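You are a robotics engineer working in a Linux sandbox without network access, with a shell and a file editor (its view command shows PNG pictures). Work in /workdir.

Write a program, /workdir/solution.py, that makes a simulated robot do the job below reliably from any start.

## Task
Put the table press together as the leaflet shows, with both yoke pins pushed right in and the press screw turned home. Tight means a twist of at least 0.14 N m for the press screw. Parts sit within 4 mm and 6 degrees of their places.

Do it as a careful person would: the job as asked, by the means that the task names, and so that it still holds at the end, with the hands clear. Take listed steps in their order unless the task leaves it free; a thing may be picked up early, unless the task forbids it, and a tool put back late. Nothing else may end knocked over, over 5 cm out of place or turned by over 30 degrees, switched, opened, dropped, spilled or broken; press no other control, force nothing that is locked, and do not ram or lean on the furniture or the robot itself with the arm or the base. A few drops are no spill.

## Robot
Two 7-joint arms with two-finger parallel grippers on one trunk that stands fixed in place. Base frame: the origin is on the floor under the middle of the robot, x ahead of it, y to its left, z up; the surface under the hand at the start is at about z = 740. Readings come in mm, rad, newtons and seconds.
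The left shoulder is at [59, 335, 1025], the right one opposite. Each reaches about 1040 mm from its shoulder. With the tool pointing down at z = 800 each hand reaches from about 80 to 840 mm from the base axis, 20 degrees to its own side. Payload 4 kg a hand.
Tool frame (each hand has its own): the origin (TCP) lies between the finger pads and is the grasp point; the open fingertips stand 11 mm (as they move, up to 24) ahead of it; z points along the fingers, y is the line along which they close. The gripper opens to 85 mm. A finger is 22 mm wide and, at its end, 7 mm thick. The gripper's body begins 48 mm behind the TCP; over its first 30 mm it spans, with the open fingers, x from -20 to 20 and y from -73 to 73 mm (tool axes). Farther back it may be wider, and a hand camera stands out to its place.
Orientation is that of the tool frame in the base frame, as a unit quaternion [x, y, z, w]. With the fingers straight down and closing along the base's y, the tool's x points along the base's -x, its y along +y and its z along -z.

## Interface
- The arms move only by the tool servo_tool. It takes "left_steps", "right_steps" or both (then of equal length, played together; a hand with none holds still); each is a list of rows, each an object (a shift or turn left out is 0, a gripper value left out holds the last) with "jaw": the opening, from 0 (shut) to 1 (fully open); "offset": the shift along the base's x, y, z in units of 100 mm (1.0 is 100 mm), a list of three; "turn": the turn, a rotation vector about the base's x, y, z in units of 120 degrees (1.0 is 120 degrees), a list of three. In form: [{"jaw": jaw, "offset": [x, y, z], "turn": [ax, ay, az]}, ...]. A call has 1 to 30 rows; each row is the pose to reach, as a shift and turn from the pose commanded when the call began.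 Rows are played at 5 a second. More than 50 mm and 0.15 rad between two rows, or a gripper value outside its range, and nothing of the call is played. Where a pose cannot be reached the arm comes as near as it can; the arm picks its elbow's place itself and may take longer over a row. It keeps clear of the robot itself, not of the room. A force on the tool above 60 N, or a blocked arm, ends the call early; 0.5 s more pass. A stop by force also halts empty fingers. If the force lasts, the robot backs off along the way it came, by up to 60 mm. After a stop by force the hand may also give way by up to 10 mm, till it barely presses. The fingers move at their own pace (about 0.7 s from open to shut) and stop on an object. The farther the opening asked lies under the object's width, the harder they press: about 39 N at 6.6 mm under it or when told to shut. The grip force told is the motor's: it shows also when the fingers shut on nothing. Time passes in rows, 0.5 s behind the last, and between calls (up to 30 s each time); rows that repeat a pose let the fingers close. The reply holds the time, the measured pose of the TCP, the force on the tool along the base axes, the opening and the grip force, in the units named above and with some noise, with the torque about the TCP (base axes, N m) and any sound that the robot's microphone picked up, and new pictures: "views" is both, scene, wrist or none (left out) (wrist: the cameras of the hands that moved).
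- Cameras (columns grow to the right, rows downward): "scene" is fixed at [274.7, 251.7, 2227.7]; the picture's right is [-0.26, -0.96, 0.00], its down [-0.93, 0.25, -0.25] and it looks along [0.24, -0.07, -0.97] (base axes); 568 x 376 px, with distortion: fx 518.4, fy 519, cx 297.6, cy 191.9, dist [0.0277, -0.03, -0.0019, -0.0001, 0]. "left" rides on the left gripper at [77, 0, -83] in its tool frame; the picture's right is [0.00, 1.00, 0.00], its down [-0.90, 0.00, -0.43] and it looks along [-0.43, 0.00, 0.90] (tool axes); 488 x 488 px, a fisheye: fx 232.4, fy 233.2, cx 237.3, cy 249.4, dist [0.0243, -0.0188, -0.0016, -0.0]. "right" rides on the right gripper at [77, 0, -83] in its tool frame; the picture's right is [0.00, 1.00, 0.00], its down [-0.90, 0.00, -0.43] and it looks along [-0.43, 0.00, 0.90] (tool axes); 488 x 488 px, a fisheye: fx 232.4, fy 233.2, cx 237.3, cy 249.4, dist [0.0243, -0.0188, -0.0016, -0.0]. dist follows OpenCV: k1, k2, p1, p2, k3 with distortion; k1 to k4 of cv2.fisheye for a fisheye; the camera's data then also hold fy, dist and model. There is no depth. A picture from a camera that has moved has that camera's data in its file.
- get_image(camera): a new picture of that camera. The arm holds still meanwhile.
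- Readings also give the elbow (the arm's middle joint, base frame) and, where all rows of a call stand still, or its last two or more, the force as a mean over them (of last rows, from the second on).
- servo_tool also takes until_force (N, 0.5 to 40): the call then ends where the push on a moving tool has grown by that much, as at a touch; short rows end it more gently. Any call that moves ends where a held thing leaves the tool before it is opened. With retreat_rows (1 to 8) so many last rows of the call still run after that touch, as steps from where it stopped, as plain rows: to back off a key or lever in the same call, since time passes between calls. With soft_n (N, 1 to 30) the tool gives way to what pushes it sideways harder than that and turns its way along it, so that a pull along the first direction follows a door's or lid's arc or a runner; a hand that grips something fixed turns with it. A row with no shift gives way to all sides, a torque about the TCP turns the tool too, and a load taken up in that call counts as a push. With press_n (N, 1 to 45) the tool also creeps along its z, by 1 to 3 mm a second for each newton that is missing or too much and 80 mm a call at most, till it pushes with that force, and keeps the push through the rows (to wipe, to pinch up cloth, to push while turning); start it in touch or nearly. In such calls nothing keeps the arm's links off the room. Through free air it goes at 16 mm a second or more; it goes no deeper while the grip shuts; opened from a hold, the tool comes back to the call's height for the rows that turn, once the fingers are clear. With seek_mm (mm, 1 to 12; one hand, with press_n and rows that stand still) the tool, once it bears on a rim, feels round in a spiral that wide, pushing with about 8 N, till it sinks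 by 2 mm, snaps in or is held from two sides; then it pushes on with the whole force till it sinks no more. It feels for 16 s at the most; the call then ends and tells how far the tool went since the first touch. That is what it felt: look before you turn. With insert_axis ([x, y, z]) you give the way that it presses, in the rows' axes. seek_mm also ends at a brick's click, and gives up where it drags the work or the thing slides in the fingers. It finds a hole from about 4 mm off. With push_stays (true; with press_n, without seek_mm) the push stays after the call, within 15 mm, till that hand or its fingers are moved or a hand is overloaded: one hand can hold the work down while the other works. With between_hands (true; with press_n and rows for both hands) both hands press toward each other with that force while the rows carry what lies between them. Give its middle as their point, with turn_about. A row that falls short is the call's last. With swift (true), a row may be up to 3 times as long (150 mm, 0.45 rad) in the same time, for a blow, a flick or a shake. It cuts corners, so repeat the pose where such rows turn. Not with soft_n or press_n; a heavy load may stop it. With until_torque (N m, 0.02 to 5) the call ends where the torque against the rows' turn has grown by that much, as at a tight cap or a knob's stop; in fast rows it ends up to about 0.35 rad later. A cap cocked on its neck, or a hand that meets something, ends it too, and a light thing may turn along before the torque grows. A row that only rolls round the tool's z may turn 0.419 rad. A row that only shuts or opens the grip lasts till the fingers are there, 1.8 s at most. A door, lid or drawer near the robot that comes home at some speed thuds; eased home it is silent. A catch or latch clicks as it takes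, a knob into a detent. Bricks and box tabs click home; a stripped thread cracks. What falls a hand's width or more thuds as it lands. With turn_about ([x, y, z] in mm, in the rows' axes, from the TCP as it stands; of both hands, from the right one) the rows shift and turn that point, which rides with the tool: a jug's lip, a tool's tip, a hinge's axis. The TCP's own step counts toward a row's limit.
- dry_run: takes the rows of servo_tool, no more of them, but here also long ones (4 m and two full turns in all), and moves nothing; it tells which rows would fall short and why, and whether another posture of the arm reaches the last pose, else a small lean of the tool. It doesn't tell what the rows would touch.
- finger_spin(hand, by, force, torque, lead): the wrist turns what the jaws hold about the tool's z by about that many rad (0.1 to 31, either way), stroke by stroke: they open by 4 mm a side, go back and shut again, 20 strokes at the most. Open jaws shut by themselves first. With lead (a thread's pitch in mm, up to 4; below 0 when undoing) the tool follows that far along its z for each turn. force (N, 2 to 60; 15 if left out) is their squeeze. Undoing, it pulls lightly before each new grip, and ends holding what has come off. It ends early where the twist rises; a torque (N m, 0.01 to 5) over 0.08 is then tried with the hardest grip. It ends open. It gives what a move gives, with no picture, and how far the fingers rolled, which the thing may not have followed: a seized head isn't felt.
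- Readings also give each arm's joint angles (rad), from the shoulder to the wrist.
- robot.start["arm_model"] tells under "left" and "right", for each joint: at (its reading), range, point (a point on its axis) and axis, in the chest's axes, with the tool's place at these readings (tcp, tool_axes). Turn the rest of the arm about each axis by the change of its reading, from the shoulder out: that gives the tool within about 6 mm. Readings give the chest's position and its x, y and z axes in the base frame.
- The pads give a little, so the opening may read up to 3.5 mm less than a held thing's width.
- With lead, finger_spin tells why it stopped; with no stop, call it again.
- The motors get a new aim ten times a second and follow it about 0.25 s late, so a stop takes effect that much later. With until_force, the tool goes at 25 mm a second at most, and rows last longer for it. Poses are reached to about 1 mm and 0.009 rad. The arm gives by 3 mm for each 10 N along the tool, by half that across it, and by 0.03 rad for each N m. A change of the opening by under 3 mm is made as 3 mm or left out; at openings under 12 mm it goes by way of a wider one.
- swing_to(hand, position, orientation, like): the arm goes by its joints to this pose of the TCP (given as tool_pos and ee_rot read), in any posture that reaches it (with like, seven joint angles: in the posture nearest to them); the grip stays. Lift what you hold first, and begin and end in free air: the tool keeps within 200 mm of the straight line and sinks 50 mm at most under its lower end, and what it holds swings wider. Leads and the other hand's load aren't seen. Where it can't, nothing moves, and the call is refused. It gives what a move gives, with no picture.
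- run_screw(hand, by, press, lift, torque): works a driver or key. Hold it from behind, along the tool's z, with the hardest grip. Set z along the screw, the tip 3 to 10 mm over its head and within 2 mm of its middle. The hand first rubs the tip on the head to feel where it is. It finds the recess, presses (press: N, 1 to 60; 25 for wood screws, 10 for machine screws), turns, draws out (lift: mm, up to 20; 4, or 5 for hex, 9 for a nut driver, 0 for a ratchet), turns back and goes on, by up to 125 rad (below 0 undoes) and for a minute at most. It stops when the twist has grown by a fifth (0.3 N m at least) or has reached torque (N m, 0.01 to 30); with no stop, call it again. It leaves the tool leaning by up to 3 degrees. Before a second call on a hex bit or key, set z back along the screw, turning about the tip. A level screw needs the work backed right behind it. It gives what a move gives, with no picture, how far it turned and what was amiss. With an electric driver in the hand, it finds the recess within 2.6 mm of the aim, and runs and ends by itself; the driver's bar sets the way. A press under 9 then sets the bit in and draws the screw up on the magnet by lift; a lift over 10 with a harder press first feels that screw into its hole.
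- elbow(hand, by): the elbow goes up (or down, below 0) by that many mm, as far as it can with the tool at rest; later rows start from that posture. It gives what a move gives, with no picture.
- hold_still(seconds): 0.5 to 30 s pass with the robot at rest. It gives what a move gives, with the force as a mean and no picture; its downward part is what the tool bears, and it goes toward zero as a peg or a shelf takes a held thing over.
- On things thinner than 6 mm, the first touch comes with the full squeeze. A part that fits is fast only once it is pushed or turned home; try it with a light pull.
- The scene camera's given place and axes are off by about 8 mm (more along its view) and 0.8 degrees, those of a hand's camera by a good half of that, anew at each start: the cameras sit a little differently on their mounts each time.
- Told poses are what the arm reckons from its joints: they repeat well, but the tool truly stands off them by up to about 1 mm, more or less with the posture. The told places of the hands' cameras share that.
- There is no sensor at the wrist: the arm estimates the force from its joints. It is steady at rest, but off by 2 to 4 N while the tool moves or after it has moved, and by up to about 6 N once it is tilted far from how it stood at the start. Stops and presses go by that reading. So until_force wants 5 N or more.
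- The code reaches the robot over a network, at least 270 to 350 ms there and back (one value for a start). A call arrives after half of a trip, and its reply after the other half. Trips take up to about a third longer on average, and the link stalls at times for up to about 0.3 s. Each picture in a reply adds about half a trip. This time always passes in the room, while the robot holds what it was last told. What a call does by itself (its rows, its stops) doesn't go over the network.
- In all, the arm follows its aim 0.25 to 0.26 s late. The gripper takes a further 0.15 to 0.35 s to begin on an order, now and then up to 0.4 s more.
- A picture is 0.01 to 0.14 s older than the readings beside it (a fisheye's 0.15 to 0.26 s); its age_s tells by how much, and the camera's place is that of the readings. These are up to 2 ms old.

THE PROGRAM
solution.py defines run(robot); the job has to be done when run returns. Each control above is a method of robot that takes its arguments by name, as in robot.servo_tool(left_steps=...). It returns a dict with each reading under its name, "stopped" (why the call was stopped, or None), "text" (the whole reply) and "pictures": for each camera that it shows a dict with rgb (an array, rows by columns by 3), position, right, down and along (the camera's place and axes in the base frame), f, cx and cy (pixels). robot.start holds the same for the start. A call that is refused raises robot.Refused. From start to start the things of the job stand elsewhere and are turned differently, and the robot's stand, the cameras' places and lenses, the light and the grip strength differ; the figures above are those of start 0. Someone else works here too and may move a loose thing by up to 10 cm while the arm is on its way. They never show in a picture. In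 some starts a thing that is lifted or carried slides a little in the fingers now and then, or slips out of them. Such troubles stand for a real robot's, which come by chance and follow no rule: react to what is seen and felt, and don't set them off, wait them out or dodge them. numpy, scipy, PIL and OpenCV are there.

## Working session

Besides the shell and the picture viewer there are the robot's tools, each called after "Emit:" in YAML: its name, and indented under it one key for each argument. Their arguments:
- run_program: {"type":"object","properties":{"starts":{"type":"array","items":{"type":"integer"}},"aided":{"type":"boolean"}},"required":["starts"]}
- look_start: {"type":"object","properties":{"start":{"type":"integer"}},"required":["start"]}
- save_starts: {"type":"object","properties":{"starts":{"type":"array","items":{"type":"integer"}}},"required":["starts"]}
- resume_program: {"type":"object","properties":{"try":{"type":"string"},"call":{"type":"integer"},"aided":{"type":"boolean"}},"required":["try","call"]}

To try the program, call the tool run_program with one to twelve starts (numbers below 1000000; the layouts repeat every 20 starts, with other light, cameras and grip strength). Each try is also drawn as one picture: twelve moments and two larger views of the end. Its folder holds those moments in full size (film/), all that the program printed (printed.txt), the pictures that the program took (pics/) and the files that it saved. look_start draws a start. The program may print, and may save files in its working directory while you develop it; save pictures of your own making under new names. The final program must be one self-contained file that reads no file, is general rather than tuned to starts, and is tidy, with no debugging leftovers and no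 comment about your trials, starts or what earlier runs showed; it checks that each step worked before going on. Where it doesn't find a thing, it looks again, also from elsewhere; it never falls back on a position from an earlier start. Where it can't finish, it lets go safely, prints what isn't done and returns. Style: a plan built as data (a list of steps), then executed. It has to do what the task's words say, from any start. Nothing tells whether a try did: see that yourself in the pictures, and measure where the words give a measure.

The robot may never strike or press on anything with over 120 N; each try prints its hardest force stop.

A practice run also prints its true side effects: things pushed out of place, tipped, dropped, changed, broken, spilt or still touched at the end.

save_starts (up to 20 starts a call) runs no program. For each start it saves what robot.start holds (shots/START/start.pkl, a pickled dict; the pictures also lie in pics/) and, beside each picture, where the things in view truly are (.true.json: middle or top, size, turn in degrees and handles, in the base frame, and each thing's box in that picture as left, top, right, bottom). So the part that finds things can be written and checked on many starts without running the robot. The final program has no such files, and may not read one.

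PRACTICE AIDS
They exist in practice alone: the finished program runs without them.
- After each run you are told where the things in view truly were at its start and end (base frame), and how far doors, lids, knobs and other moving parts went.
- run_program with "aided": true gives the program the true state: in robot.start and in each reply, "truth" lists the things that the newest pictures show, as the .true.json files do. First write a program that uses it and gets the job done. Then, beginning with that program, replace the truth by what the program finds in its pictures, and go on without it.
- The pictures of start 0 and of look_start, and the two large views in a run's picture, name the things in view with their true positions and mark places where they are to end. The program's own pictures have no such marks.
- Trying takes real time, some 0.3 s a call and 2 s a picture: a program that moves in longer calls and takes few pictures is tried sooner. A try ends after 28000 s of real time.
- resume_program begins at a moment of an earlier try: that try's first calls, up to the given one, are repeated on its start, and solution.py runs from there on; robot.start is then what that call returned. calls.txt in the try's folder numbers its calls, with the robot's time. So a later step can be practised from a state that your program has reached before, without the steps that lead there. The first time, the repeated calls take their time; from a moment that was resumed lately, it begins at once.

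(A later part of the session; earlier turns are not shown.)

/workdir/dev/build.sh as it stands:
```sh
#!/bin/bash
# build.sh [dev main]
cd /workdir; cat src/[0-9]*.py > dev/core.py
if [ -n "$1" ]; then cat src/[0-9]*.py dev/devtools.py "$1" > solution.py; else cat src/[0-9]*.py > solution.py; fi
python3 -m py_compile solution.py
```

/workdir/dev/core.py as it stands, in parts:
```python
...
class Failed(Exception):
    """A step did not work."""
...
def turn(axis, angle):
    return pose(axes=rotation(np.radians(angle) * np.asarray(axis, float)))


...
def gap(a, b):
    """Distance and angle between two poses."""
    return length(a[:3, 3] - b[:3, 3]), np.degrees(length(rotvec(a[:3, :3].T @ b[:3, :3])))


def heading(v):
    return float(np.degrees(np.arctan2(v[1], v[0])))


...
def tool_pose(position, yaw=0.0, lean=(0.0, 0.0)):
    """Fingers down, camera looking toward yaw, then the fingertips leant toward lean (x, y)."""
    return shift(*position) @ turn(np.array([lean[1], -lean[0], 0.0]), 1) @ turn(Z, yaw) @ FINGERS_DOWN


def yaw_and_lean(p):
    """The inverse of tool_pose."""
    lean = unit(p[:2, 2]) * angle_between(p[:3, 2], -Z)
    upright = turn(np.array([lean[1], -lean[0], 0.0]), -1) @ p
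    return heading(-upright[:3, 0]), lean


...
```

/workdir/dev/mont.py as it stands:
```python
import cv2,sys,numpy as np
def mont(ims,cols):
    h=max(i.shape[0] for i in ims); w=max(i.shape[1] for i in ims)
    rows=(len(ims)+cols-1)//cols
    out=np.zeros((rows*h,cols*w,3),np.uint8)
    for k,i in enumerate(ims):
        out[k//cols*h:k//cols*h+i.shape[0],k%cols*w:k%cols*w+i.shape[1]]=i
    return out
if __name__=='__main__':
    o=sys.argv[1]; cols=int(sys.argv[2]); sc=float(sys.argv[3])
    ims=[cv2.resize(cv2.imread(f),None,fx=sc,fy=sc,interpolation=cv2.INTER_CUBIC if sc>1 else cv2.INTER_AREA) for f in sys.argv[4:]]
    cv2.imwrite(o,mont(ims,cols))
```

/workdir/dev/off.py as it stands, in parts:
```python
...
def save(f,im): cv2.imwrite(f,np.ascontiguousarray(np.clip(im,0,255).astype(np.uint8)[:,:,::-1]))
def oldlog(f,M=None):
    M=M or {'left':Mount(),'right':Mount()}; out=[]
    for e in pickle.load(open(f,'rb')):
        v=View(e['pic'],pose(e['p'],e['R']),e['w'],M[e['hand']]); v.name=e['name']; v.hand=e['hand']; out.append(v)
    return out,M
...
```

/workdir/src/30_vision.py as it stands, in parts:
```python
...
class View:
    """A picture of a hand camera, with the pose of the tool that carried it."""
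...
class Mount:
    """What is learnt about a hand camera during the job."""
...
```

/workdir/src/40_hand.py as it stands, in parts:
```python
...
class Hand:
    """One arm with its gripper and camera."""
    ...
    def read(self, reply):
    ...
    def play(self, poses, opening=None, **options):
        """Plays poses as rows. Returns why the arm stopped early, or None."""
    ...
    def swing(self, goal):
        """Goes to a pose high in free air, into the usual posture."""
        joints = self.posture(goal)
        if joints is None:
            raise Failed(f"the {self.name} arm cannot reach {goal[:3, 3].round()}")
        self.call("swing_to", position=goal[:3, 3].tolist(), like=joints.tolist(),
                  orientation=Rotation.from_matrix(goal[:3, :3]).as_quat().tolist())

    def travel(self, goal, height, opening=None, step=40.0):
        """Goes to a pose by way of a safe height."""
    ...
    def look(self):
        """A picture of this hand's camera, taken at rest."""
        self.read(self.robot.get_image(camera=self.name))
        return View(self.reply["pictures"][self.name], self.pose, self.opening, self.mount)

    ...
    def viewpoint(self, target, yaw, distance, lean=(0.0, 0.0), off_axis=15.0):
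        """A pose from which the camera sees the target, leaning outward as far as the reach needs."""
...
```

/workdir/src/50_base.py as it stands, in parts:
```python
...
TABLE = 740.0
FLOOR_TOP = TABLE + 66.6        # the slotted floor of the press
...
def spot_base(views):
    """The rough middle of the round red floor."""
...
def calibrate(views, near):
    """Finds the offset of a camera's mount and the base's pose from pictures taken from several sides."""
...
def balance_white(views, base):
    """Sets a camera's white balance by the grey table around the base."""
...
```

```bash
cd /workdir; ls v | tr '\n' ' '; cat > /tmp/a.py <<'E'
import sys; sys.path.insert(0,'/workdir/dev')
from off import *
vs,M=oldlog('/workdir/runs/005_start2/log.pkl')
print([(i,v.name,v.hand) for i,v in enumerate(vs)])
sel=[v for v in vs if v.name not in ('screw',)]
save('/workdir/v/all5.png',mont([cv2.resize(v.rgb,None,fx=.7,fy=.7,interpolation=cv2.INTER_AREA).astype(np.uint8) for v in sel],6))
E
python3 /tmp/a.py
```

```text
a.png b.png t17.png t2.png [(0, 'screw', 'right'), (1, 'screw', 'right'), (2, 'screw', 'right'), (3, 'screw', 'right'), (4, 'screw', 'right'), (5, 'screw', 'right'), (6, 'screw', 'right'), (7, 'screw', 'right'), (8, 'screw', 'right'), (9, 'block', 'right'), (10, 'block', 'right'), (11, 'block', 'right'), (12, 'pins', 'right'), (13, 'pins', 'right'), (14, 'pins', 'right'), (15, 'yoke', 'right'), (16, 'yoke', 'right'), (17, 'yoke', 'right'), (18, 'yoke', 'right'), (19, 'yoke', 'right'), (20, 'yoke', 'right'), (21, 'yoke side', 'right'), (22, 'yoke side', 'right'), (23, 'hoop', 'left'), (24, 'hoop', 'left'), (25, 'hoop', 'left'), (26, 'hoop', 'left'), (27, 'hoop', 'left'), (28, 'plate', 'left'), (29, 'plate', 'left'), (30, 'plate', 'left'), (31, 'plate', 'left'), (32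, 'rack', 'left'), (33, 'rack', 'left'), (34, 'rack', 'left'), (35, 'rack', 'left')]
```

View /workdir/v/all5.png

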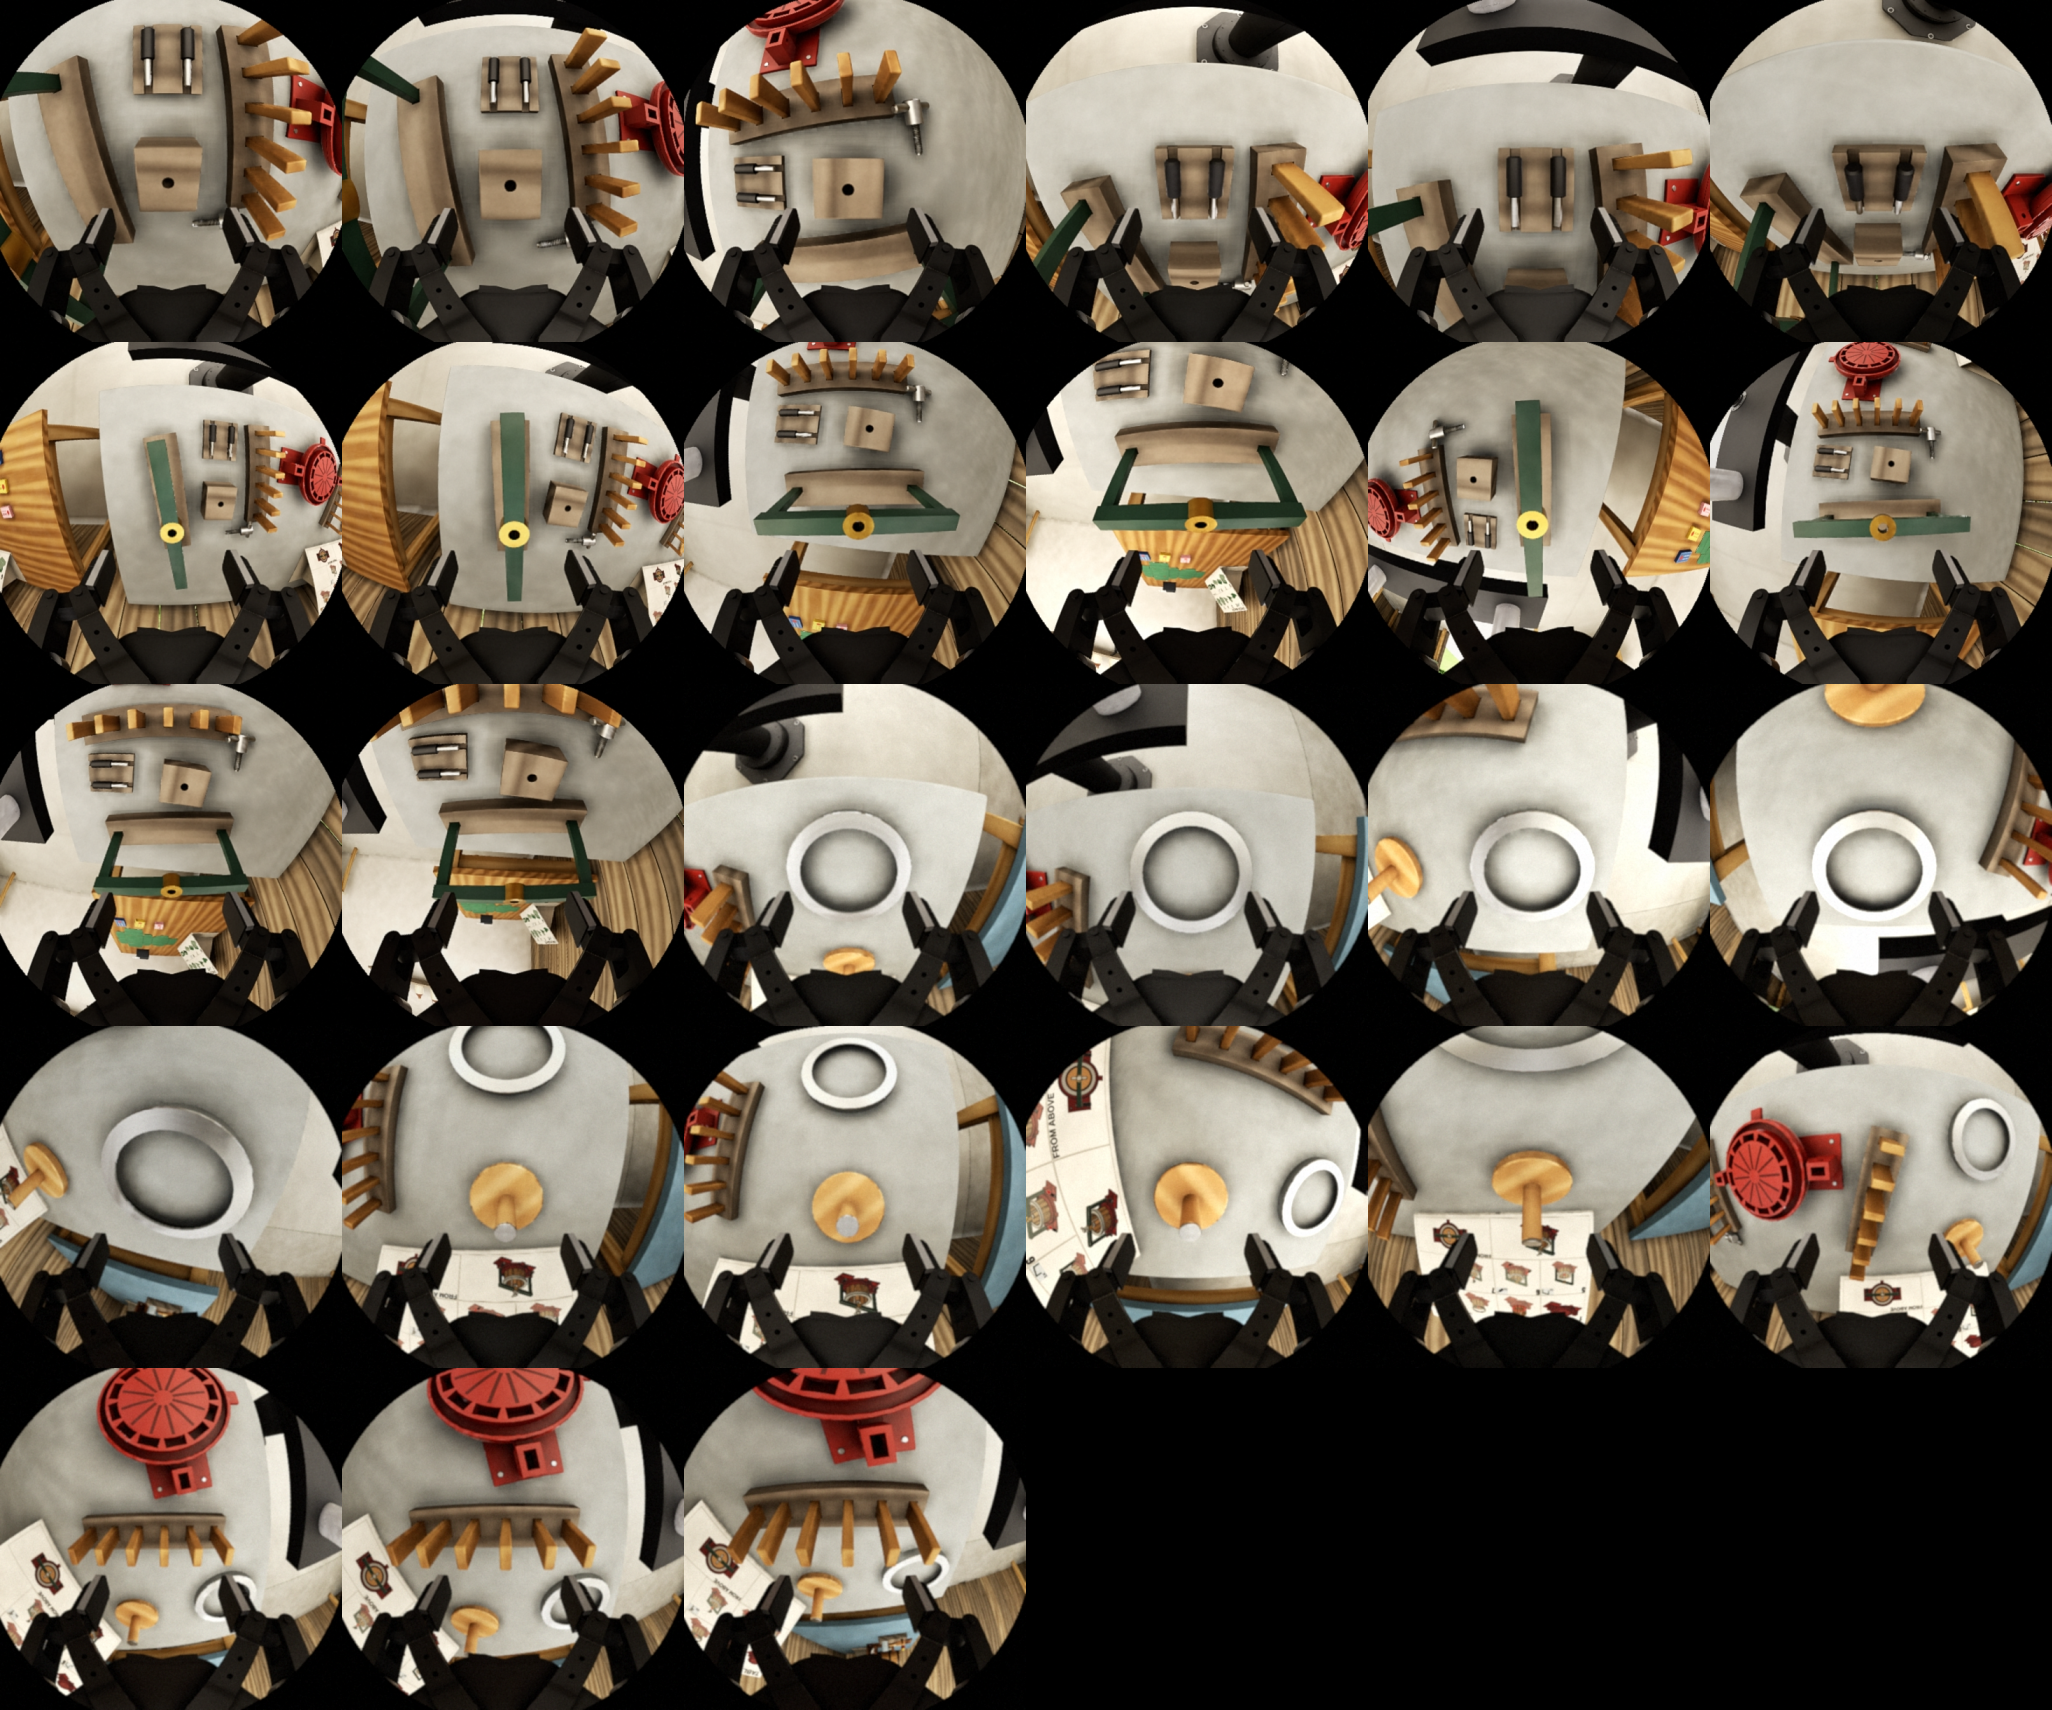

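```bash
cd /workdir; cat > src/70_bench.py <<'E'


# ---------------------------------------------------------------- the bench

HIGH = 1030.0                   # the fingertips pass over everything on the table


class Bench:
    """The two hands and what is known of the table."""

    def __init__(self, robot):
        self.robot = robot
        self.left, self.right = Hand(robot, "left"), Hand(robot, "right")
        self.base = None

    def other(self, hand):
        return self.right if hand is self.left else self.left

    def park(self, hand):
        place = tool_pose((330, hand.side * 440, 1100), hand.side * 45)
        if gap(hand.pose, place)[0] > 10:
            hand.travel(place, HIGH)

    def use(self, hand):
        """Makes room for this hand."""
        self.park(self.other(hand))
        return hand

    def views(self, hand, stations, height=HIGH):
        """Pictures from a row of poses."""
        pictures = []
        for station in stations:
            hand.travel(station, height)
            hand.play([hand.pose])
            pictures.append(hand.look())
        return pictures


def find_base(bench):
    """Finds the press base, and by it the true places of both hand cameras."""
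    for hand in (bench.left, bench.right):
        hand.swing(tool_pose((330, hand.side * 440, 1100), hand.side * 45))
    near = None
    for hand in (bench.left, bench.right):
        bench.use(hand)
        for x, y in ((480, 150), (650, 150), (480, -100), (480, 400)):
            if near is None:
                near = spot_base(bench.views(hand, [hand.viewpoint(np.array([x, y, FLOOR_TOP]), 0, 340, off_axis=20)]))
        if near is None:
            raise Failed("the press base is nowhere to be seen")
        views, base = [], None
        for yaw, distance, tilt in ((0, 190, 0), (0, 200, 25), (90, 180, 0), (180, 190, 0), (135, 230, 0), (45, 230, 0)):
            lean = tilt * turn(Z, hand.side * yaw)[:2, 0]
            views += bench.views(hand, [hand.viewpoint(near, hand.side * yaw, distance, lean)], 0)
            base = calibrate(views, near) if len(views) >= 4 else None
            if base is not None:
                break
        if base is None:
            raise Failed(f"the {hand.name} camera does not make out the slots of the base")
        balance_white(views, base)
        hand.base = bench.base = base
        near = base[:3, 3]
E
cat > dev/devtools.py <<'E'


# ---------------------------------------------------------------- DEV
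import pickle, time, traceback
np.set_printoptions(suppress=True, precision=2, linewidth=200)
LOG, TAG = [], ["start"]
_look = Hand.look
def _logged(self):
    v = _look(self)
    pic = self.reply["pictures"][self.name]
    LOG.append(dict(tag=TAG[0], hand=self.name, pic={k: pic[k] for k in pic if k != "rgb"}, rgb=np.asarray(pic["rgb"], np.uint8), tool=self.pose, w=self.opening,
                    offset=self.mount.offset.copy(), balance=self.mount.balance.copy(), t=self.reply["t"], truth=self.reply.get("truth"), q=self.joints))
    print(f"   look#{len(LOG)-1} {TAG[0]} {self.name} t={self.reply['t']:.0f}")
    return v
Hand.look = _logged
def dump(bench=None):
    extra = {}
    if bench is not None:
        extra = {h.name: dict(offset=h.mount.offset, balance=h.mount.balance, base=getattr(h, "base", None)) for h in (bench.left, bench.right)}
    pickle.dump(dict(log=LOG, hands=extra), open("log.pkl", "wb"))
def where(p):
    y, l = yaw_and_lean(p)
    return f"{p[:3,3]} yaw {y:.1f} lean {l}"
def part(p):
    return f"{p[:3,3]} yaw {heading(p[:3,0]):.1f} z {p[:3,2]*57.3}"
E
cat > dev/m_survey.py <<'E'

def run(robot):
    bench = Bench(robot)
    try:
        t0 = time.time()
        TAG[0] = "base"
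        find_base(bench)
        for h in (bench.left, bench.right):
            print(h.name, h.mount.offset, h.mount.balance, part(h.base), h.joints)
        print("real", time.time() - t0)
        TAG[0] = "survey"
        h = bench.right
        bench.views(h, [h.viewpoint(np.array([x, y, TABLE]), yaw, d, off_axis=20) for x, y, yaw, d in
             ((520, -60, -90, 400), (760, -80, -90, 380), (780, -260, -90, 400), (500, -300, -90, 420))])
        h = bench.use(bench.left)
        bench.views(h, [h.viewpoint(np.array([x, y, TABLE]), yaw, d, off_axis=20) for x, y, yaw, d in
             ((480, 540, 90, 400), (720, 540, 90, 400), (720, 280, 90, 400), (480, 320, 90, 400))])
        print("real", time.time() - t0, "sim", h.reply["t"])
    except Exception:
        traceback.print_exc()
    dump(bench)
E
dev/build.sh dev/m_survey.py
```

```text
(no output)
```

Emit:
run_program:
  starts: [20,24]

```text
start 20: the program ran to its end; ended at 22 s after 7 calls; force stops 0; side effects: none; picture: runs/006_start20/film.png
truly, at the start (base frame, mm): oak stave middle [552.0, 328.0, 796.0], turned -82.0 degrees; oak stave middle [593.0, 334.0, 796.0], turned -82.0 degrees; oak stave middle [635.0, 340.0, 796.0], turned -82.0 degrees; oak stave middle [677.0, 345.0, 796.0], turned -82.0 degrees; oak stave middle [718.0, 351.0, 796.0], turned -82.0 degrees; oak stave middle [760.0, 357.0, 796.0], turned -82.0 degrees; oak stave middle [462.0, -99.0, 796.0], turned -94.0 degrees; oak stave middle [504.0, -102.0, 796.0], turned -94.0 degrees; oak stave middle [546.0, -105.0, 796.0], turned -94.0 degrees; oak stave middle [587.0, -107.0, 796.0], turned -94.0 degrees; oak stave middle [629.0, -110.0, 796.0], turned -94.0 degrees; oak stave middle [671.0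, -113.0, 796.0], turned -94.0 degrees; yoke pin middle [556.0, -182.0, 758.0], turned -95.0 degrees; yoke pin middle [551.0, -226.0, 758.0], turned -95.0 degrees; top hoop middle [532.0, 543.0, 749.0], turned 179.0 degrees; pressing plate middle [740.0, 600.0, 787.0], turned 110.0 degrees
truly, at the end (base frame, mm): oak stave middle [552.0, 328.0, 796.0], turned -82.0 degrees; oak stave middle [593.0, 334.0, 796.0], turned -82.0 degrees; oak stave middle [635.0, 340.0, 796.0], turned -82.0 degrees; oak stave middle [677.0, 345.0, 796.0], turned -82.0 degrees; oak stave middle [718.0, 351.0, 796.0], turned -82.0 degrees; oak stave middle [760.0, 357.0, 796.0], turned -82.0 degrees; oak stave middle [462.0, -99.0, 796.0], turned -94.0 degrees; oak stave middle [504.0, -102.0, 796.0], turned -94.0 degrees; oak stave middle [546.0, -105.0, 796.0], turned -94.0 degrees; oak stave middle [587.0, -107.0, 796.0], turned -94.0 degrees; oak stave middle [629.0, -110.0, 796.0], turned -94.0 degrees; oak stave middle [671.0, -113.0, 796.0], turned -94.0 degrees; yoke pin middle [556.0, -182.0, 758.0], turned -95.0 degrees; yoke pin middle [551.0, -226.0, 758.0], turned -95.0 degrees; top hoop middle [532.0, 543.0, 749.0], turned 179.0 degrees; pressing plate middle [740.0, 600.0, 787.0], turned 110.0 degrees
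Traceback (most recent call last):
  File "solution.py", line 844, in run
    find_base(bench)
    ~~~~~~~~~^^^^^^^
  File "solution.py", line 798, in find_base
    near = spot_base(bench.views(hand, [hand.viewpoint(np.array([x, y, FLOOR_TOP]), 0, 340, off_axis=20)]))
                     ~~~~~~~~~~~^^^^^^^^^^^^^^^^^^^^^^^^^^^^^^^^^^^^^^^^^^^^^^^^^^^^^^^^^^^^^^^^^^^^^^^^^^
  File "solution.py", line 785, in views
    pictures.append(hand.look())
                    ~~~~~~~~~^^
  File "solution.py", line 821, in _logged
    v = _look(self)
  File "solution.py", line 644, in look
    self.read(self.robot.get_image(camera=self.name))
    ~~~~~~~~~^^^^^^^^^^^^^^^^^^^^^^^^^^^^^^^^^^^^^^^^
  File "solution.py", line 524, in read
    self.pose = pose(reading("tool_pos"), Rotation.from_quat(reading("ee_rot")).as_matrix())
                     ~~~~~~~^^^^^^^^^^^^
  File "solution.py", line 523, in reading
    return np.array(reply[f"{self.name}_{key}"], float)
                    ~~~~~^^^^^^^^^^^^^^^^^^^^^^
KeyError: 'left_tool_pos'

start 24: the program ran to its end; ended at 24 s after 7 calls; force stops 0; side effects: none; picture: runs/006_start24/film.png
truly, at the start (base frame, mm): oak stave middle [437.0, 416.0, 796.0], turned -94.0 degrees; oak stave middle [479.0, 413.0, 796.0], turned -94.0 degrees; oak stave middle [521.0, 410.0, 796.0], turned -94.0 degrees; oak stave middle [563.0, 407.0, 796.0], turned -94.0 degrees; oak stave middle [605.0, 404.0, 796.0], turned -94.0 degrees; oak stave middle [646.0, 401.0, 796.0], turned -94.0 degrees; oak stave middle [380.0, -11.0, 796.0], turned -80.0 degrees; oak stave middle [422.0, -4.0, 796.0], turned -80.0 degrees; oak stave middle [463.0, 4.0, 796.0], turned -80.0 degrees; oak stave middle [504.0, 11.0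, 796.0], turned -80.0 degrees; oak stave middle [546.0, 18.0, 796.0], turned -80.0 degrees; oak stave middle [587.0, 26.0, 796.0], turned -80.0 degrees; yoke pin middle [459.0, -87.0, 758.0], turned -82.0 degrees; yoke pin middle [465.0, -131.0, 758.0], turned -82.0 degrees; top hoop middle [408.0, 617.0, 749.0], turned -153.0 degrees; pressing plate middle [608.0, 540.0, 787.0], turned -109.0 degrees
truly, at the end (base frame, mm): oak stave middle [437.0, 416.0, 796.0], turned -94.0 degrees; oak stave middle [479.0, 413.0, 796.0], turned -94.0 degrees; oak stave middle [521.0, 410.0, 796.0], turned -94.0 degrees; oak stave middle [563.0, 407.0, 796.0], turned -94.0 degrees; oak stave middle [605.0, 404.0, 796.0], turned -94.0 degrees; oak stave middle [646.0, 401.0, 796.0], turned -94.0 degrees; oak stave middle [380.0, -11.0, 796.0], turned -80.0 degrees; oak stave middle [422.0, -4.0, 796.0], turned -80.0 degrees; oak stave middle [463.0, 4.0, 796.0], turned -80.0 degrees; oak stave middle [504.0, 11.0, 796.0], turned -80.0 degrees; oak stave middle [546.0, 18.0, 796.0], turned -80.0 degrees; oak stave middle [587.0, 26.0, 796.0], turned -80.0 degrees; yoke pin middle [459.0, -87.0, 758.0], turned -82.0 degrees; yoke pin middle [465.0, -131.0, 758.0], turned -82.0 degrees; top hoop middle [408.0, 617.0, 749.0], turned -153.0 degrees; pressing plate middle [608.0, 540.0, 787.0], turned -109.0 degrees
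Traceback (most recent call last):
  File "solution.py", line 844, in run
    find_base(bench)
    ~~~~~~~~~^^^^^^^
  File "solution.py", line 798, in find_base
    near = spot_base(bench.views(hand, [hand.viewpoint(np.array([x, y, FLOOR_TOP]), 0, 340, off_axis=20)]))
                     ~~~~~~~~~~~^^^^^^^^^^^^^^^^^^^^^^^^^^^^^^^^^^^^^^^^^^^^^^^^^^^^^^^^^^^^^^^^^^^^^^^^^^
  File "solution.py", line 785, in views
    pictures.append(hand.look())
                    ~~~~~~~~~^^
  File "solution.py", line 821, in _logged
    v = _look(self)
  File "solution.py", line 644, in look
    self.read(self.robot.get_image(camera=self.name))
    ~~~~~~~~~^^^^^^^^^^^^^^^^^^^^^^^^^^^^^^^^^^^^^^^^
  File "solution.py", line 524, in read
    self.pose = pose(reading("tool_pos"), Rotation.from_quat(reading("ee_rot")).as_matrix())
                     ~~~~~~~^^^^^^^^^^^^
  File "solution.py", line 523, in reading
    return np.array(reply[f"{self.name}_{key}"], float)
                    ~~~~~^^^^^^^^^^^^^^^^^^^^^^
KeyError: 'left_tool_pos'
```

```bash
cd /workdir; python3 - <<'E'
import re
s=open('src/40_hand.py').read()
s=s.replace('''        self.read(self.robot.get_image(camera=self.name))
''','''        self.play([self.pose], views="wrist")
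''')
open('src/40_hand.py','w').write(s)
s=open('src/70_bench.py').read()
s=s.replace('''            hand.play([hand.pose])
''','')
open('src/70_bench.py','w').write(s)
E
dev/build.sh dev/m_survey.py
```

```text
(no output)
```

Emit:
run_program:
  starts: [24]

```text
start 24: the program ran to its end; ended at 102 s after 42 calls; force stops 0; side effects: none; picture: runs/007_start24/film.png
truly, at the start (base frame, mm): oak stave middle [437.0, 416.0, 796.0], turned -94.0 degrees; oak stave middle [479.0, 413.0, 796.0], turned -94.0 degrees; oak stave middle [521.0, 410.0, 796.0], turned -94.0 degrees; oak stave middle [563.0, 407.0, 796.0], turned -94.0 degrees; oak stave middle [605.0, 404.0, 796.0], turned -94.0 degrees; oak stave middle [646.0, 401.0, 796.0], turned -94.0 degrees; oak stave middle [380.0, -11.0, 796.0], turned -80.0 degrees; oak stave middle [422.0, -4.0, 796.0], turned -80.0 degrees; oak stave middle [463.0, 4.0, 796.0], turned -80.0 degrees; oak stave middle [504.0, 11.0, 796.0], turned -80.0 degrees; oak stave middle [546.0, 18.0, 796.0], turned -80.0 degrees; oak stave middle [587.0, 26.0, 796.0], turned -80.0 degrees; yoke pin middle [459.0, -87.0, 758.0], turned -82.0 degrees; yoke pin middle [465.0, -131.0, 758.0], turned -82.0 degrees; top hoop middle [408.0, 617.0, 749.0], turned -153.0 degrees; pressing plate middle [608.0, 540.0, 787.0], turned -109.0 degrees
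truly, at the end (base frame, mm): oak stave middle [437.0, 416.0, 796.0], turned -94.0 degrees; oak stave middle [479.0, 413.0, 796.0], turned -94.0 degrees; oak stave middle [521.0, 410.0, 796.0], turned -94.0 degrees; oak stave middle [563.0, 407.0, 796.0], turned -94.0 degrees; oak stave middle [605.0, 404.0, 796.0], turned -94.0 degrees; oak stave middle [646.0, 401.0, 796.0], turned -94.0 degrees; oak stave middle [380.0, -11.0, 796.0], turned -80.0 degrees; oak stave middle [422.0, -4.0, 796.0], turned -80.0 degrees; oak stave middle [463.0, 4.0, 796.0], turned -80.0 degrees; oak stave middle [504.0, 11.0, 796.0], turned -80.0 degrees; oak stave middle [546.0, 18.0, 796.0], turned -80.0 degrees; oak stave middle [587.0, 26.0, 796.0], turned -80.0 degrees; yoke pin middle [459.0, -87.0, 758.0], turned -82.0 degrees; yoke pin middle [465.0, -131.0, 758.0], turned -82.0 degrees; top hoop middle [408.0, 617.0, 749.0], turned -153.0 degrees; pressing plate middle [608.0, 540.0, 787.0], turned -109.0 degrees
   look#0 base left t=23
   look#1 base left t=26
   look#2 base left t=29
   look#3 base left t=34
   look#4 base left t=39
   look#5 base right t=51
   look#6 base right t=53
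   look#7 base right t=58
   look#8 base right t=63
left [-0.48  0.83  8.57 -0.65  0.41 -0.03] [1.03 0.99 0.98] [489.45 220.33 806.6 ] yaw 0.3 z [ 0.   0.  57.3] [-0.42 -0.05 -0.02  1.73 -0.01  1.46  2.75]
right [ 0.71  3.18  2.86 -0.29  0.25 -0.12] [0.99 1.   1.01] [489.2  220.09 806.6 ] yaw 0.1 z [ 0.   0.  57.3] [ 1.18  1.16  1.09  0.58 -0.95  1.68 -0.66]
real 50.78402233123779
   look#9 survey right t=76
   look#10 survey right t=79
   look#11 survey right t=82
   look#12 survey right t=86
   look#13 survey left t=92
   look#14 survey left t=95
   look#15 survey left t=99
   look#16 survey left t=102
real 82.62756633758545 sim 102.0
```

View /workdir/runs/007_start24/film.png

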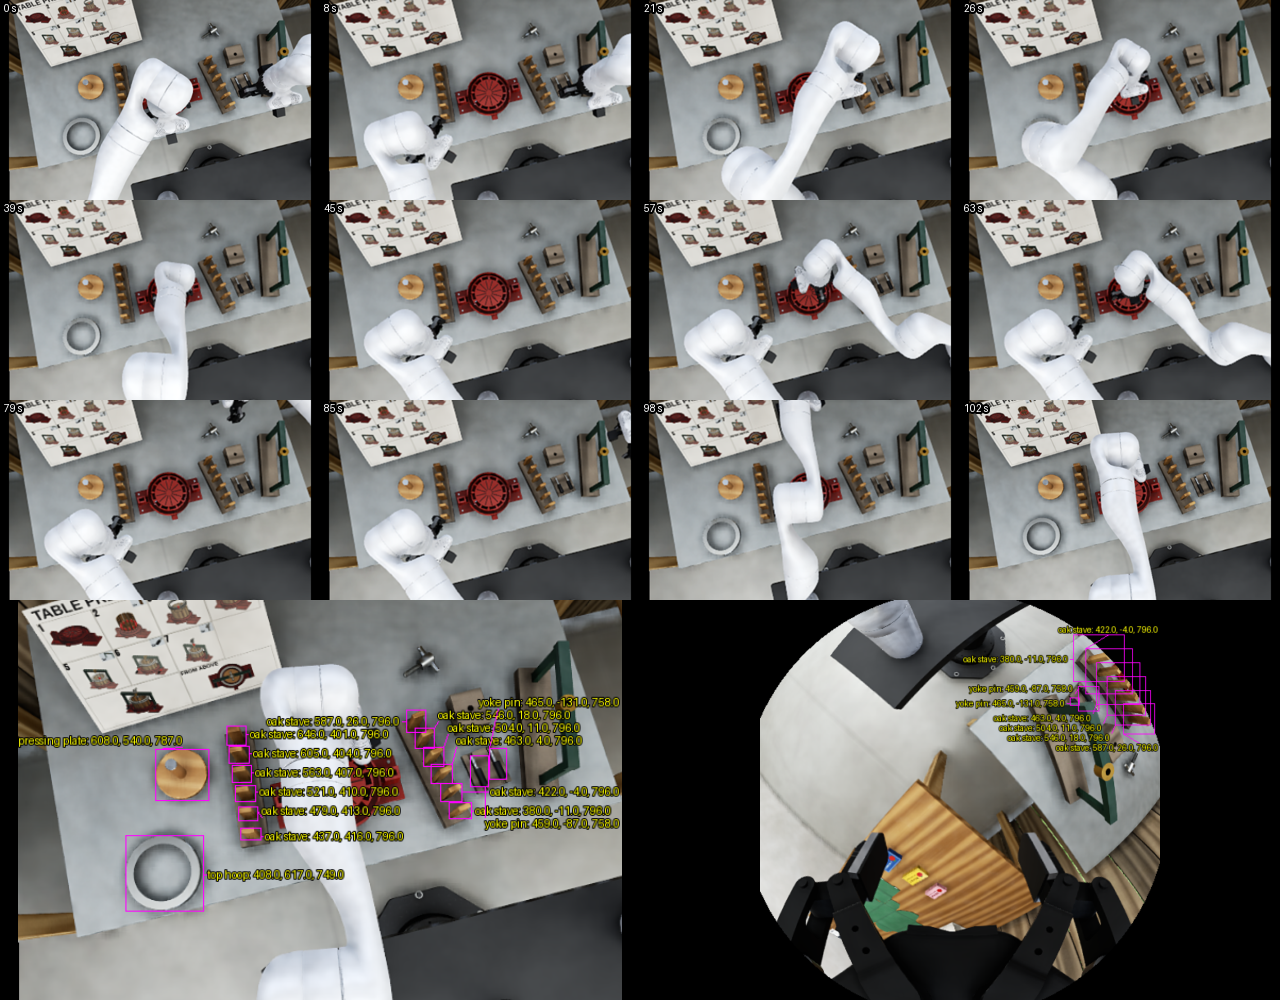

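```bash
cd /workdir; cat runs/007_start24/calls.txt | head -50; cat >> dev/off.py <<'E'
def load(run):
    "views of a dev run, all with the final calibration"
    d=pickle.load(open(f'/workdir/runs/{run}/log.pkl','rb'))
    M={h:Mount(d['hands'][h]['offset'],d['hands'][h]['balance']) for h in d['hands']}; out=[]
    for e in d['log']:
        v=View(dict(e['pic'],rgb=e['rgb']),e['tool'],e['w'],M[e['hand']]); v.name=e['tag']; v.hand=e['hand']; v.truth=e['truth']; v.t=e['t']; v.q=e['q']; out.append(v)
    return out,d['hands']
def sheet(vs,f,cols=5,k=.7):
    save(f,mont([cv2.resize(v.rgb,None,fx=k,fy=k,interpolation=cv2.INTER_AREA if k<1 else cv2.INTER_CUBIC).clip(0,255).astype(np.uint8) for v in vs],cols))
E
python3 - <<'E'
import sys; sys.path.insert(0,'/workdir/dev')
from off import *
vs,H=load('007_start24'); sheet(vs,'/workdir/v/a.png',6,.65)
E
```

```text
1 8.4 s swing_to
2 12.7 s swing_to
3 13.8 s servo_tool
4 20.7 s swing_to
5 21.9 s servo_tool
6 23.0 s servo_tool
7 25.3 s servo_tool
8 26.4 s servo_tool
9 28.2 s servo_tool
10 29.2 s servo_tool
11 33.2 s servo_tool
12 34.2 s servo_tool
13 37.8 s servo_tool
14 38.8 s servo_tool
15 45.1 s servo_tool
16 49.6 s servo_tool
17 50.7 s servo_tool
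18 52.5 s servo_tool
19 53.4 s servo_tool
20 57.4 s servo_tool
21 58.4 s servo_tool
22 62.0 s servo_tool
23 63.0 s servo_tool
24 66.2 s servo_tool
25 73.0 s swing_to
26 74.5 s servo_tool
27 75.5 s servo_tool
28 77.9 s servo_tool
29 79.0 s servo_tool
30 81.3 s servo_tool
31 82.3 s servo_tool
32 84.7 s servo_tool
33 85.7 s servo_tool
34 88.5 s servo_tool
35 90.9 s servo_tool
36 91.9 s servo_tool
37 94.2 s servo_tool
38 95.2 s servo_tool
39 97.6 s servo_tool
40 98.6 s servo_tool
41 101.0 s servo_tool
42 102.0 s servo_tool
```

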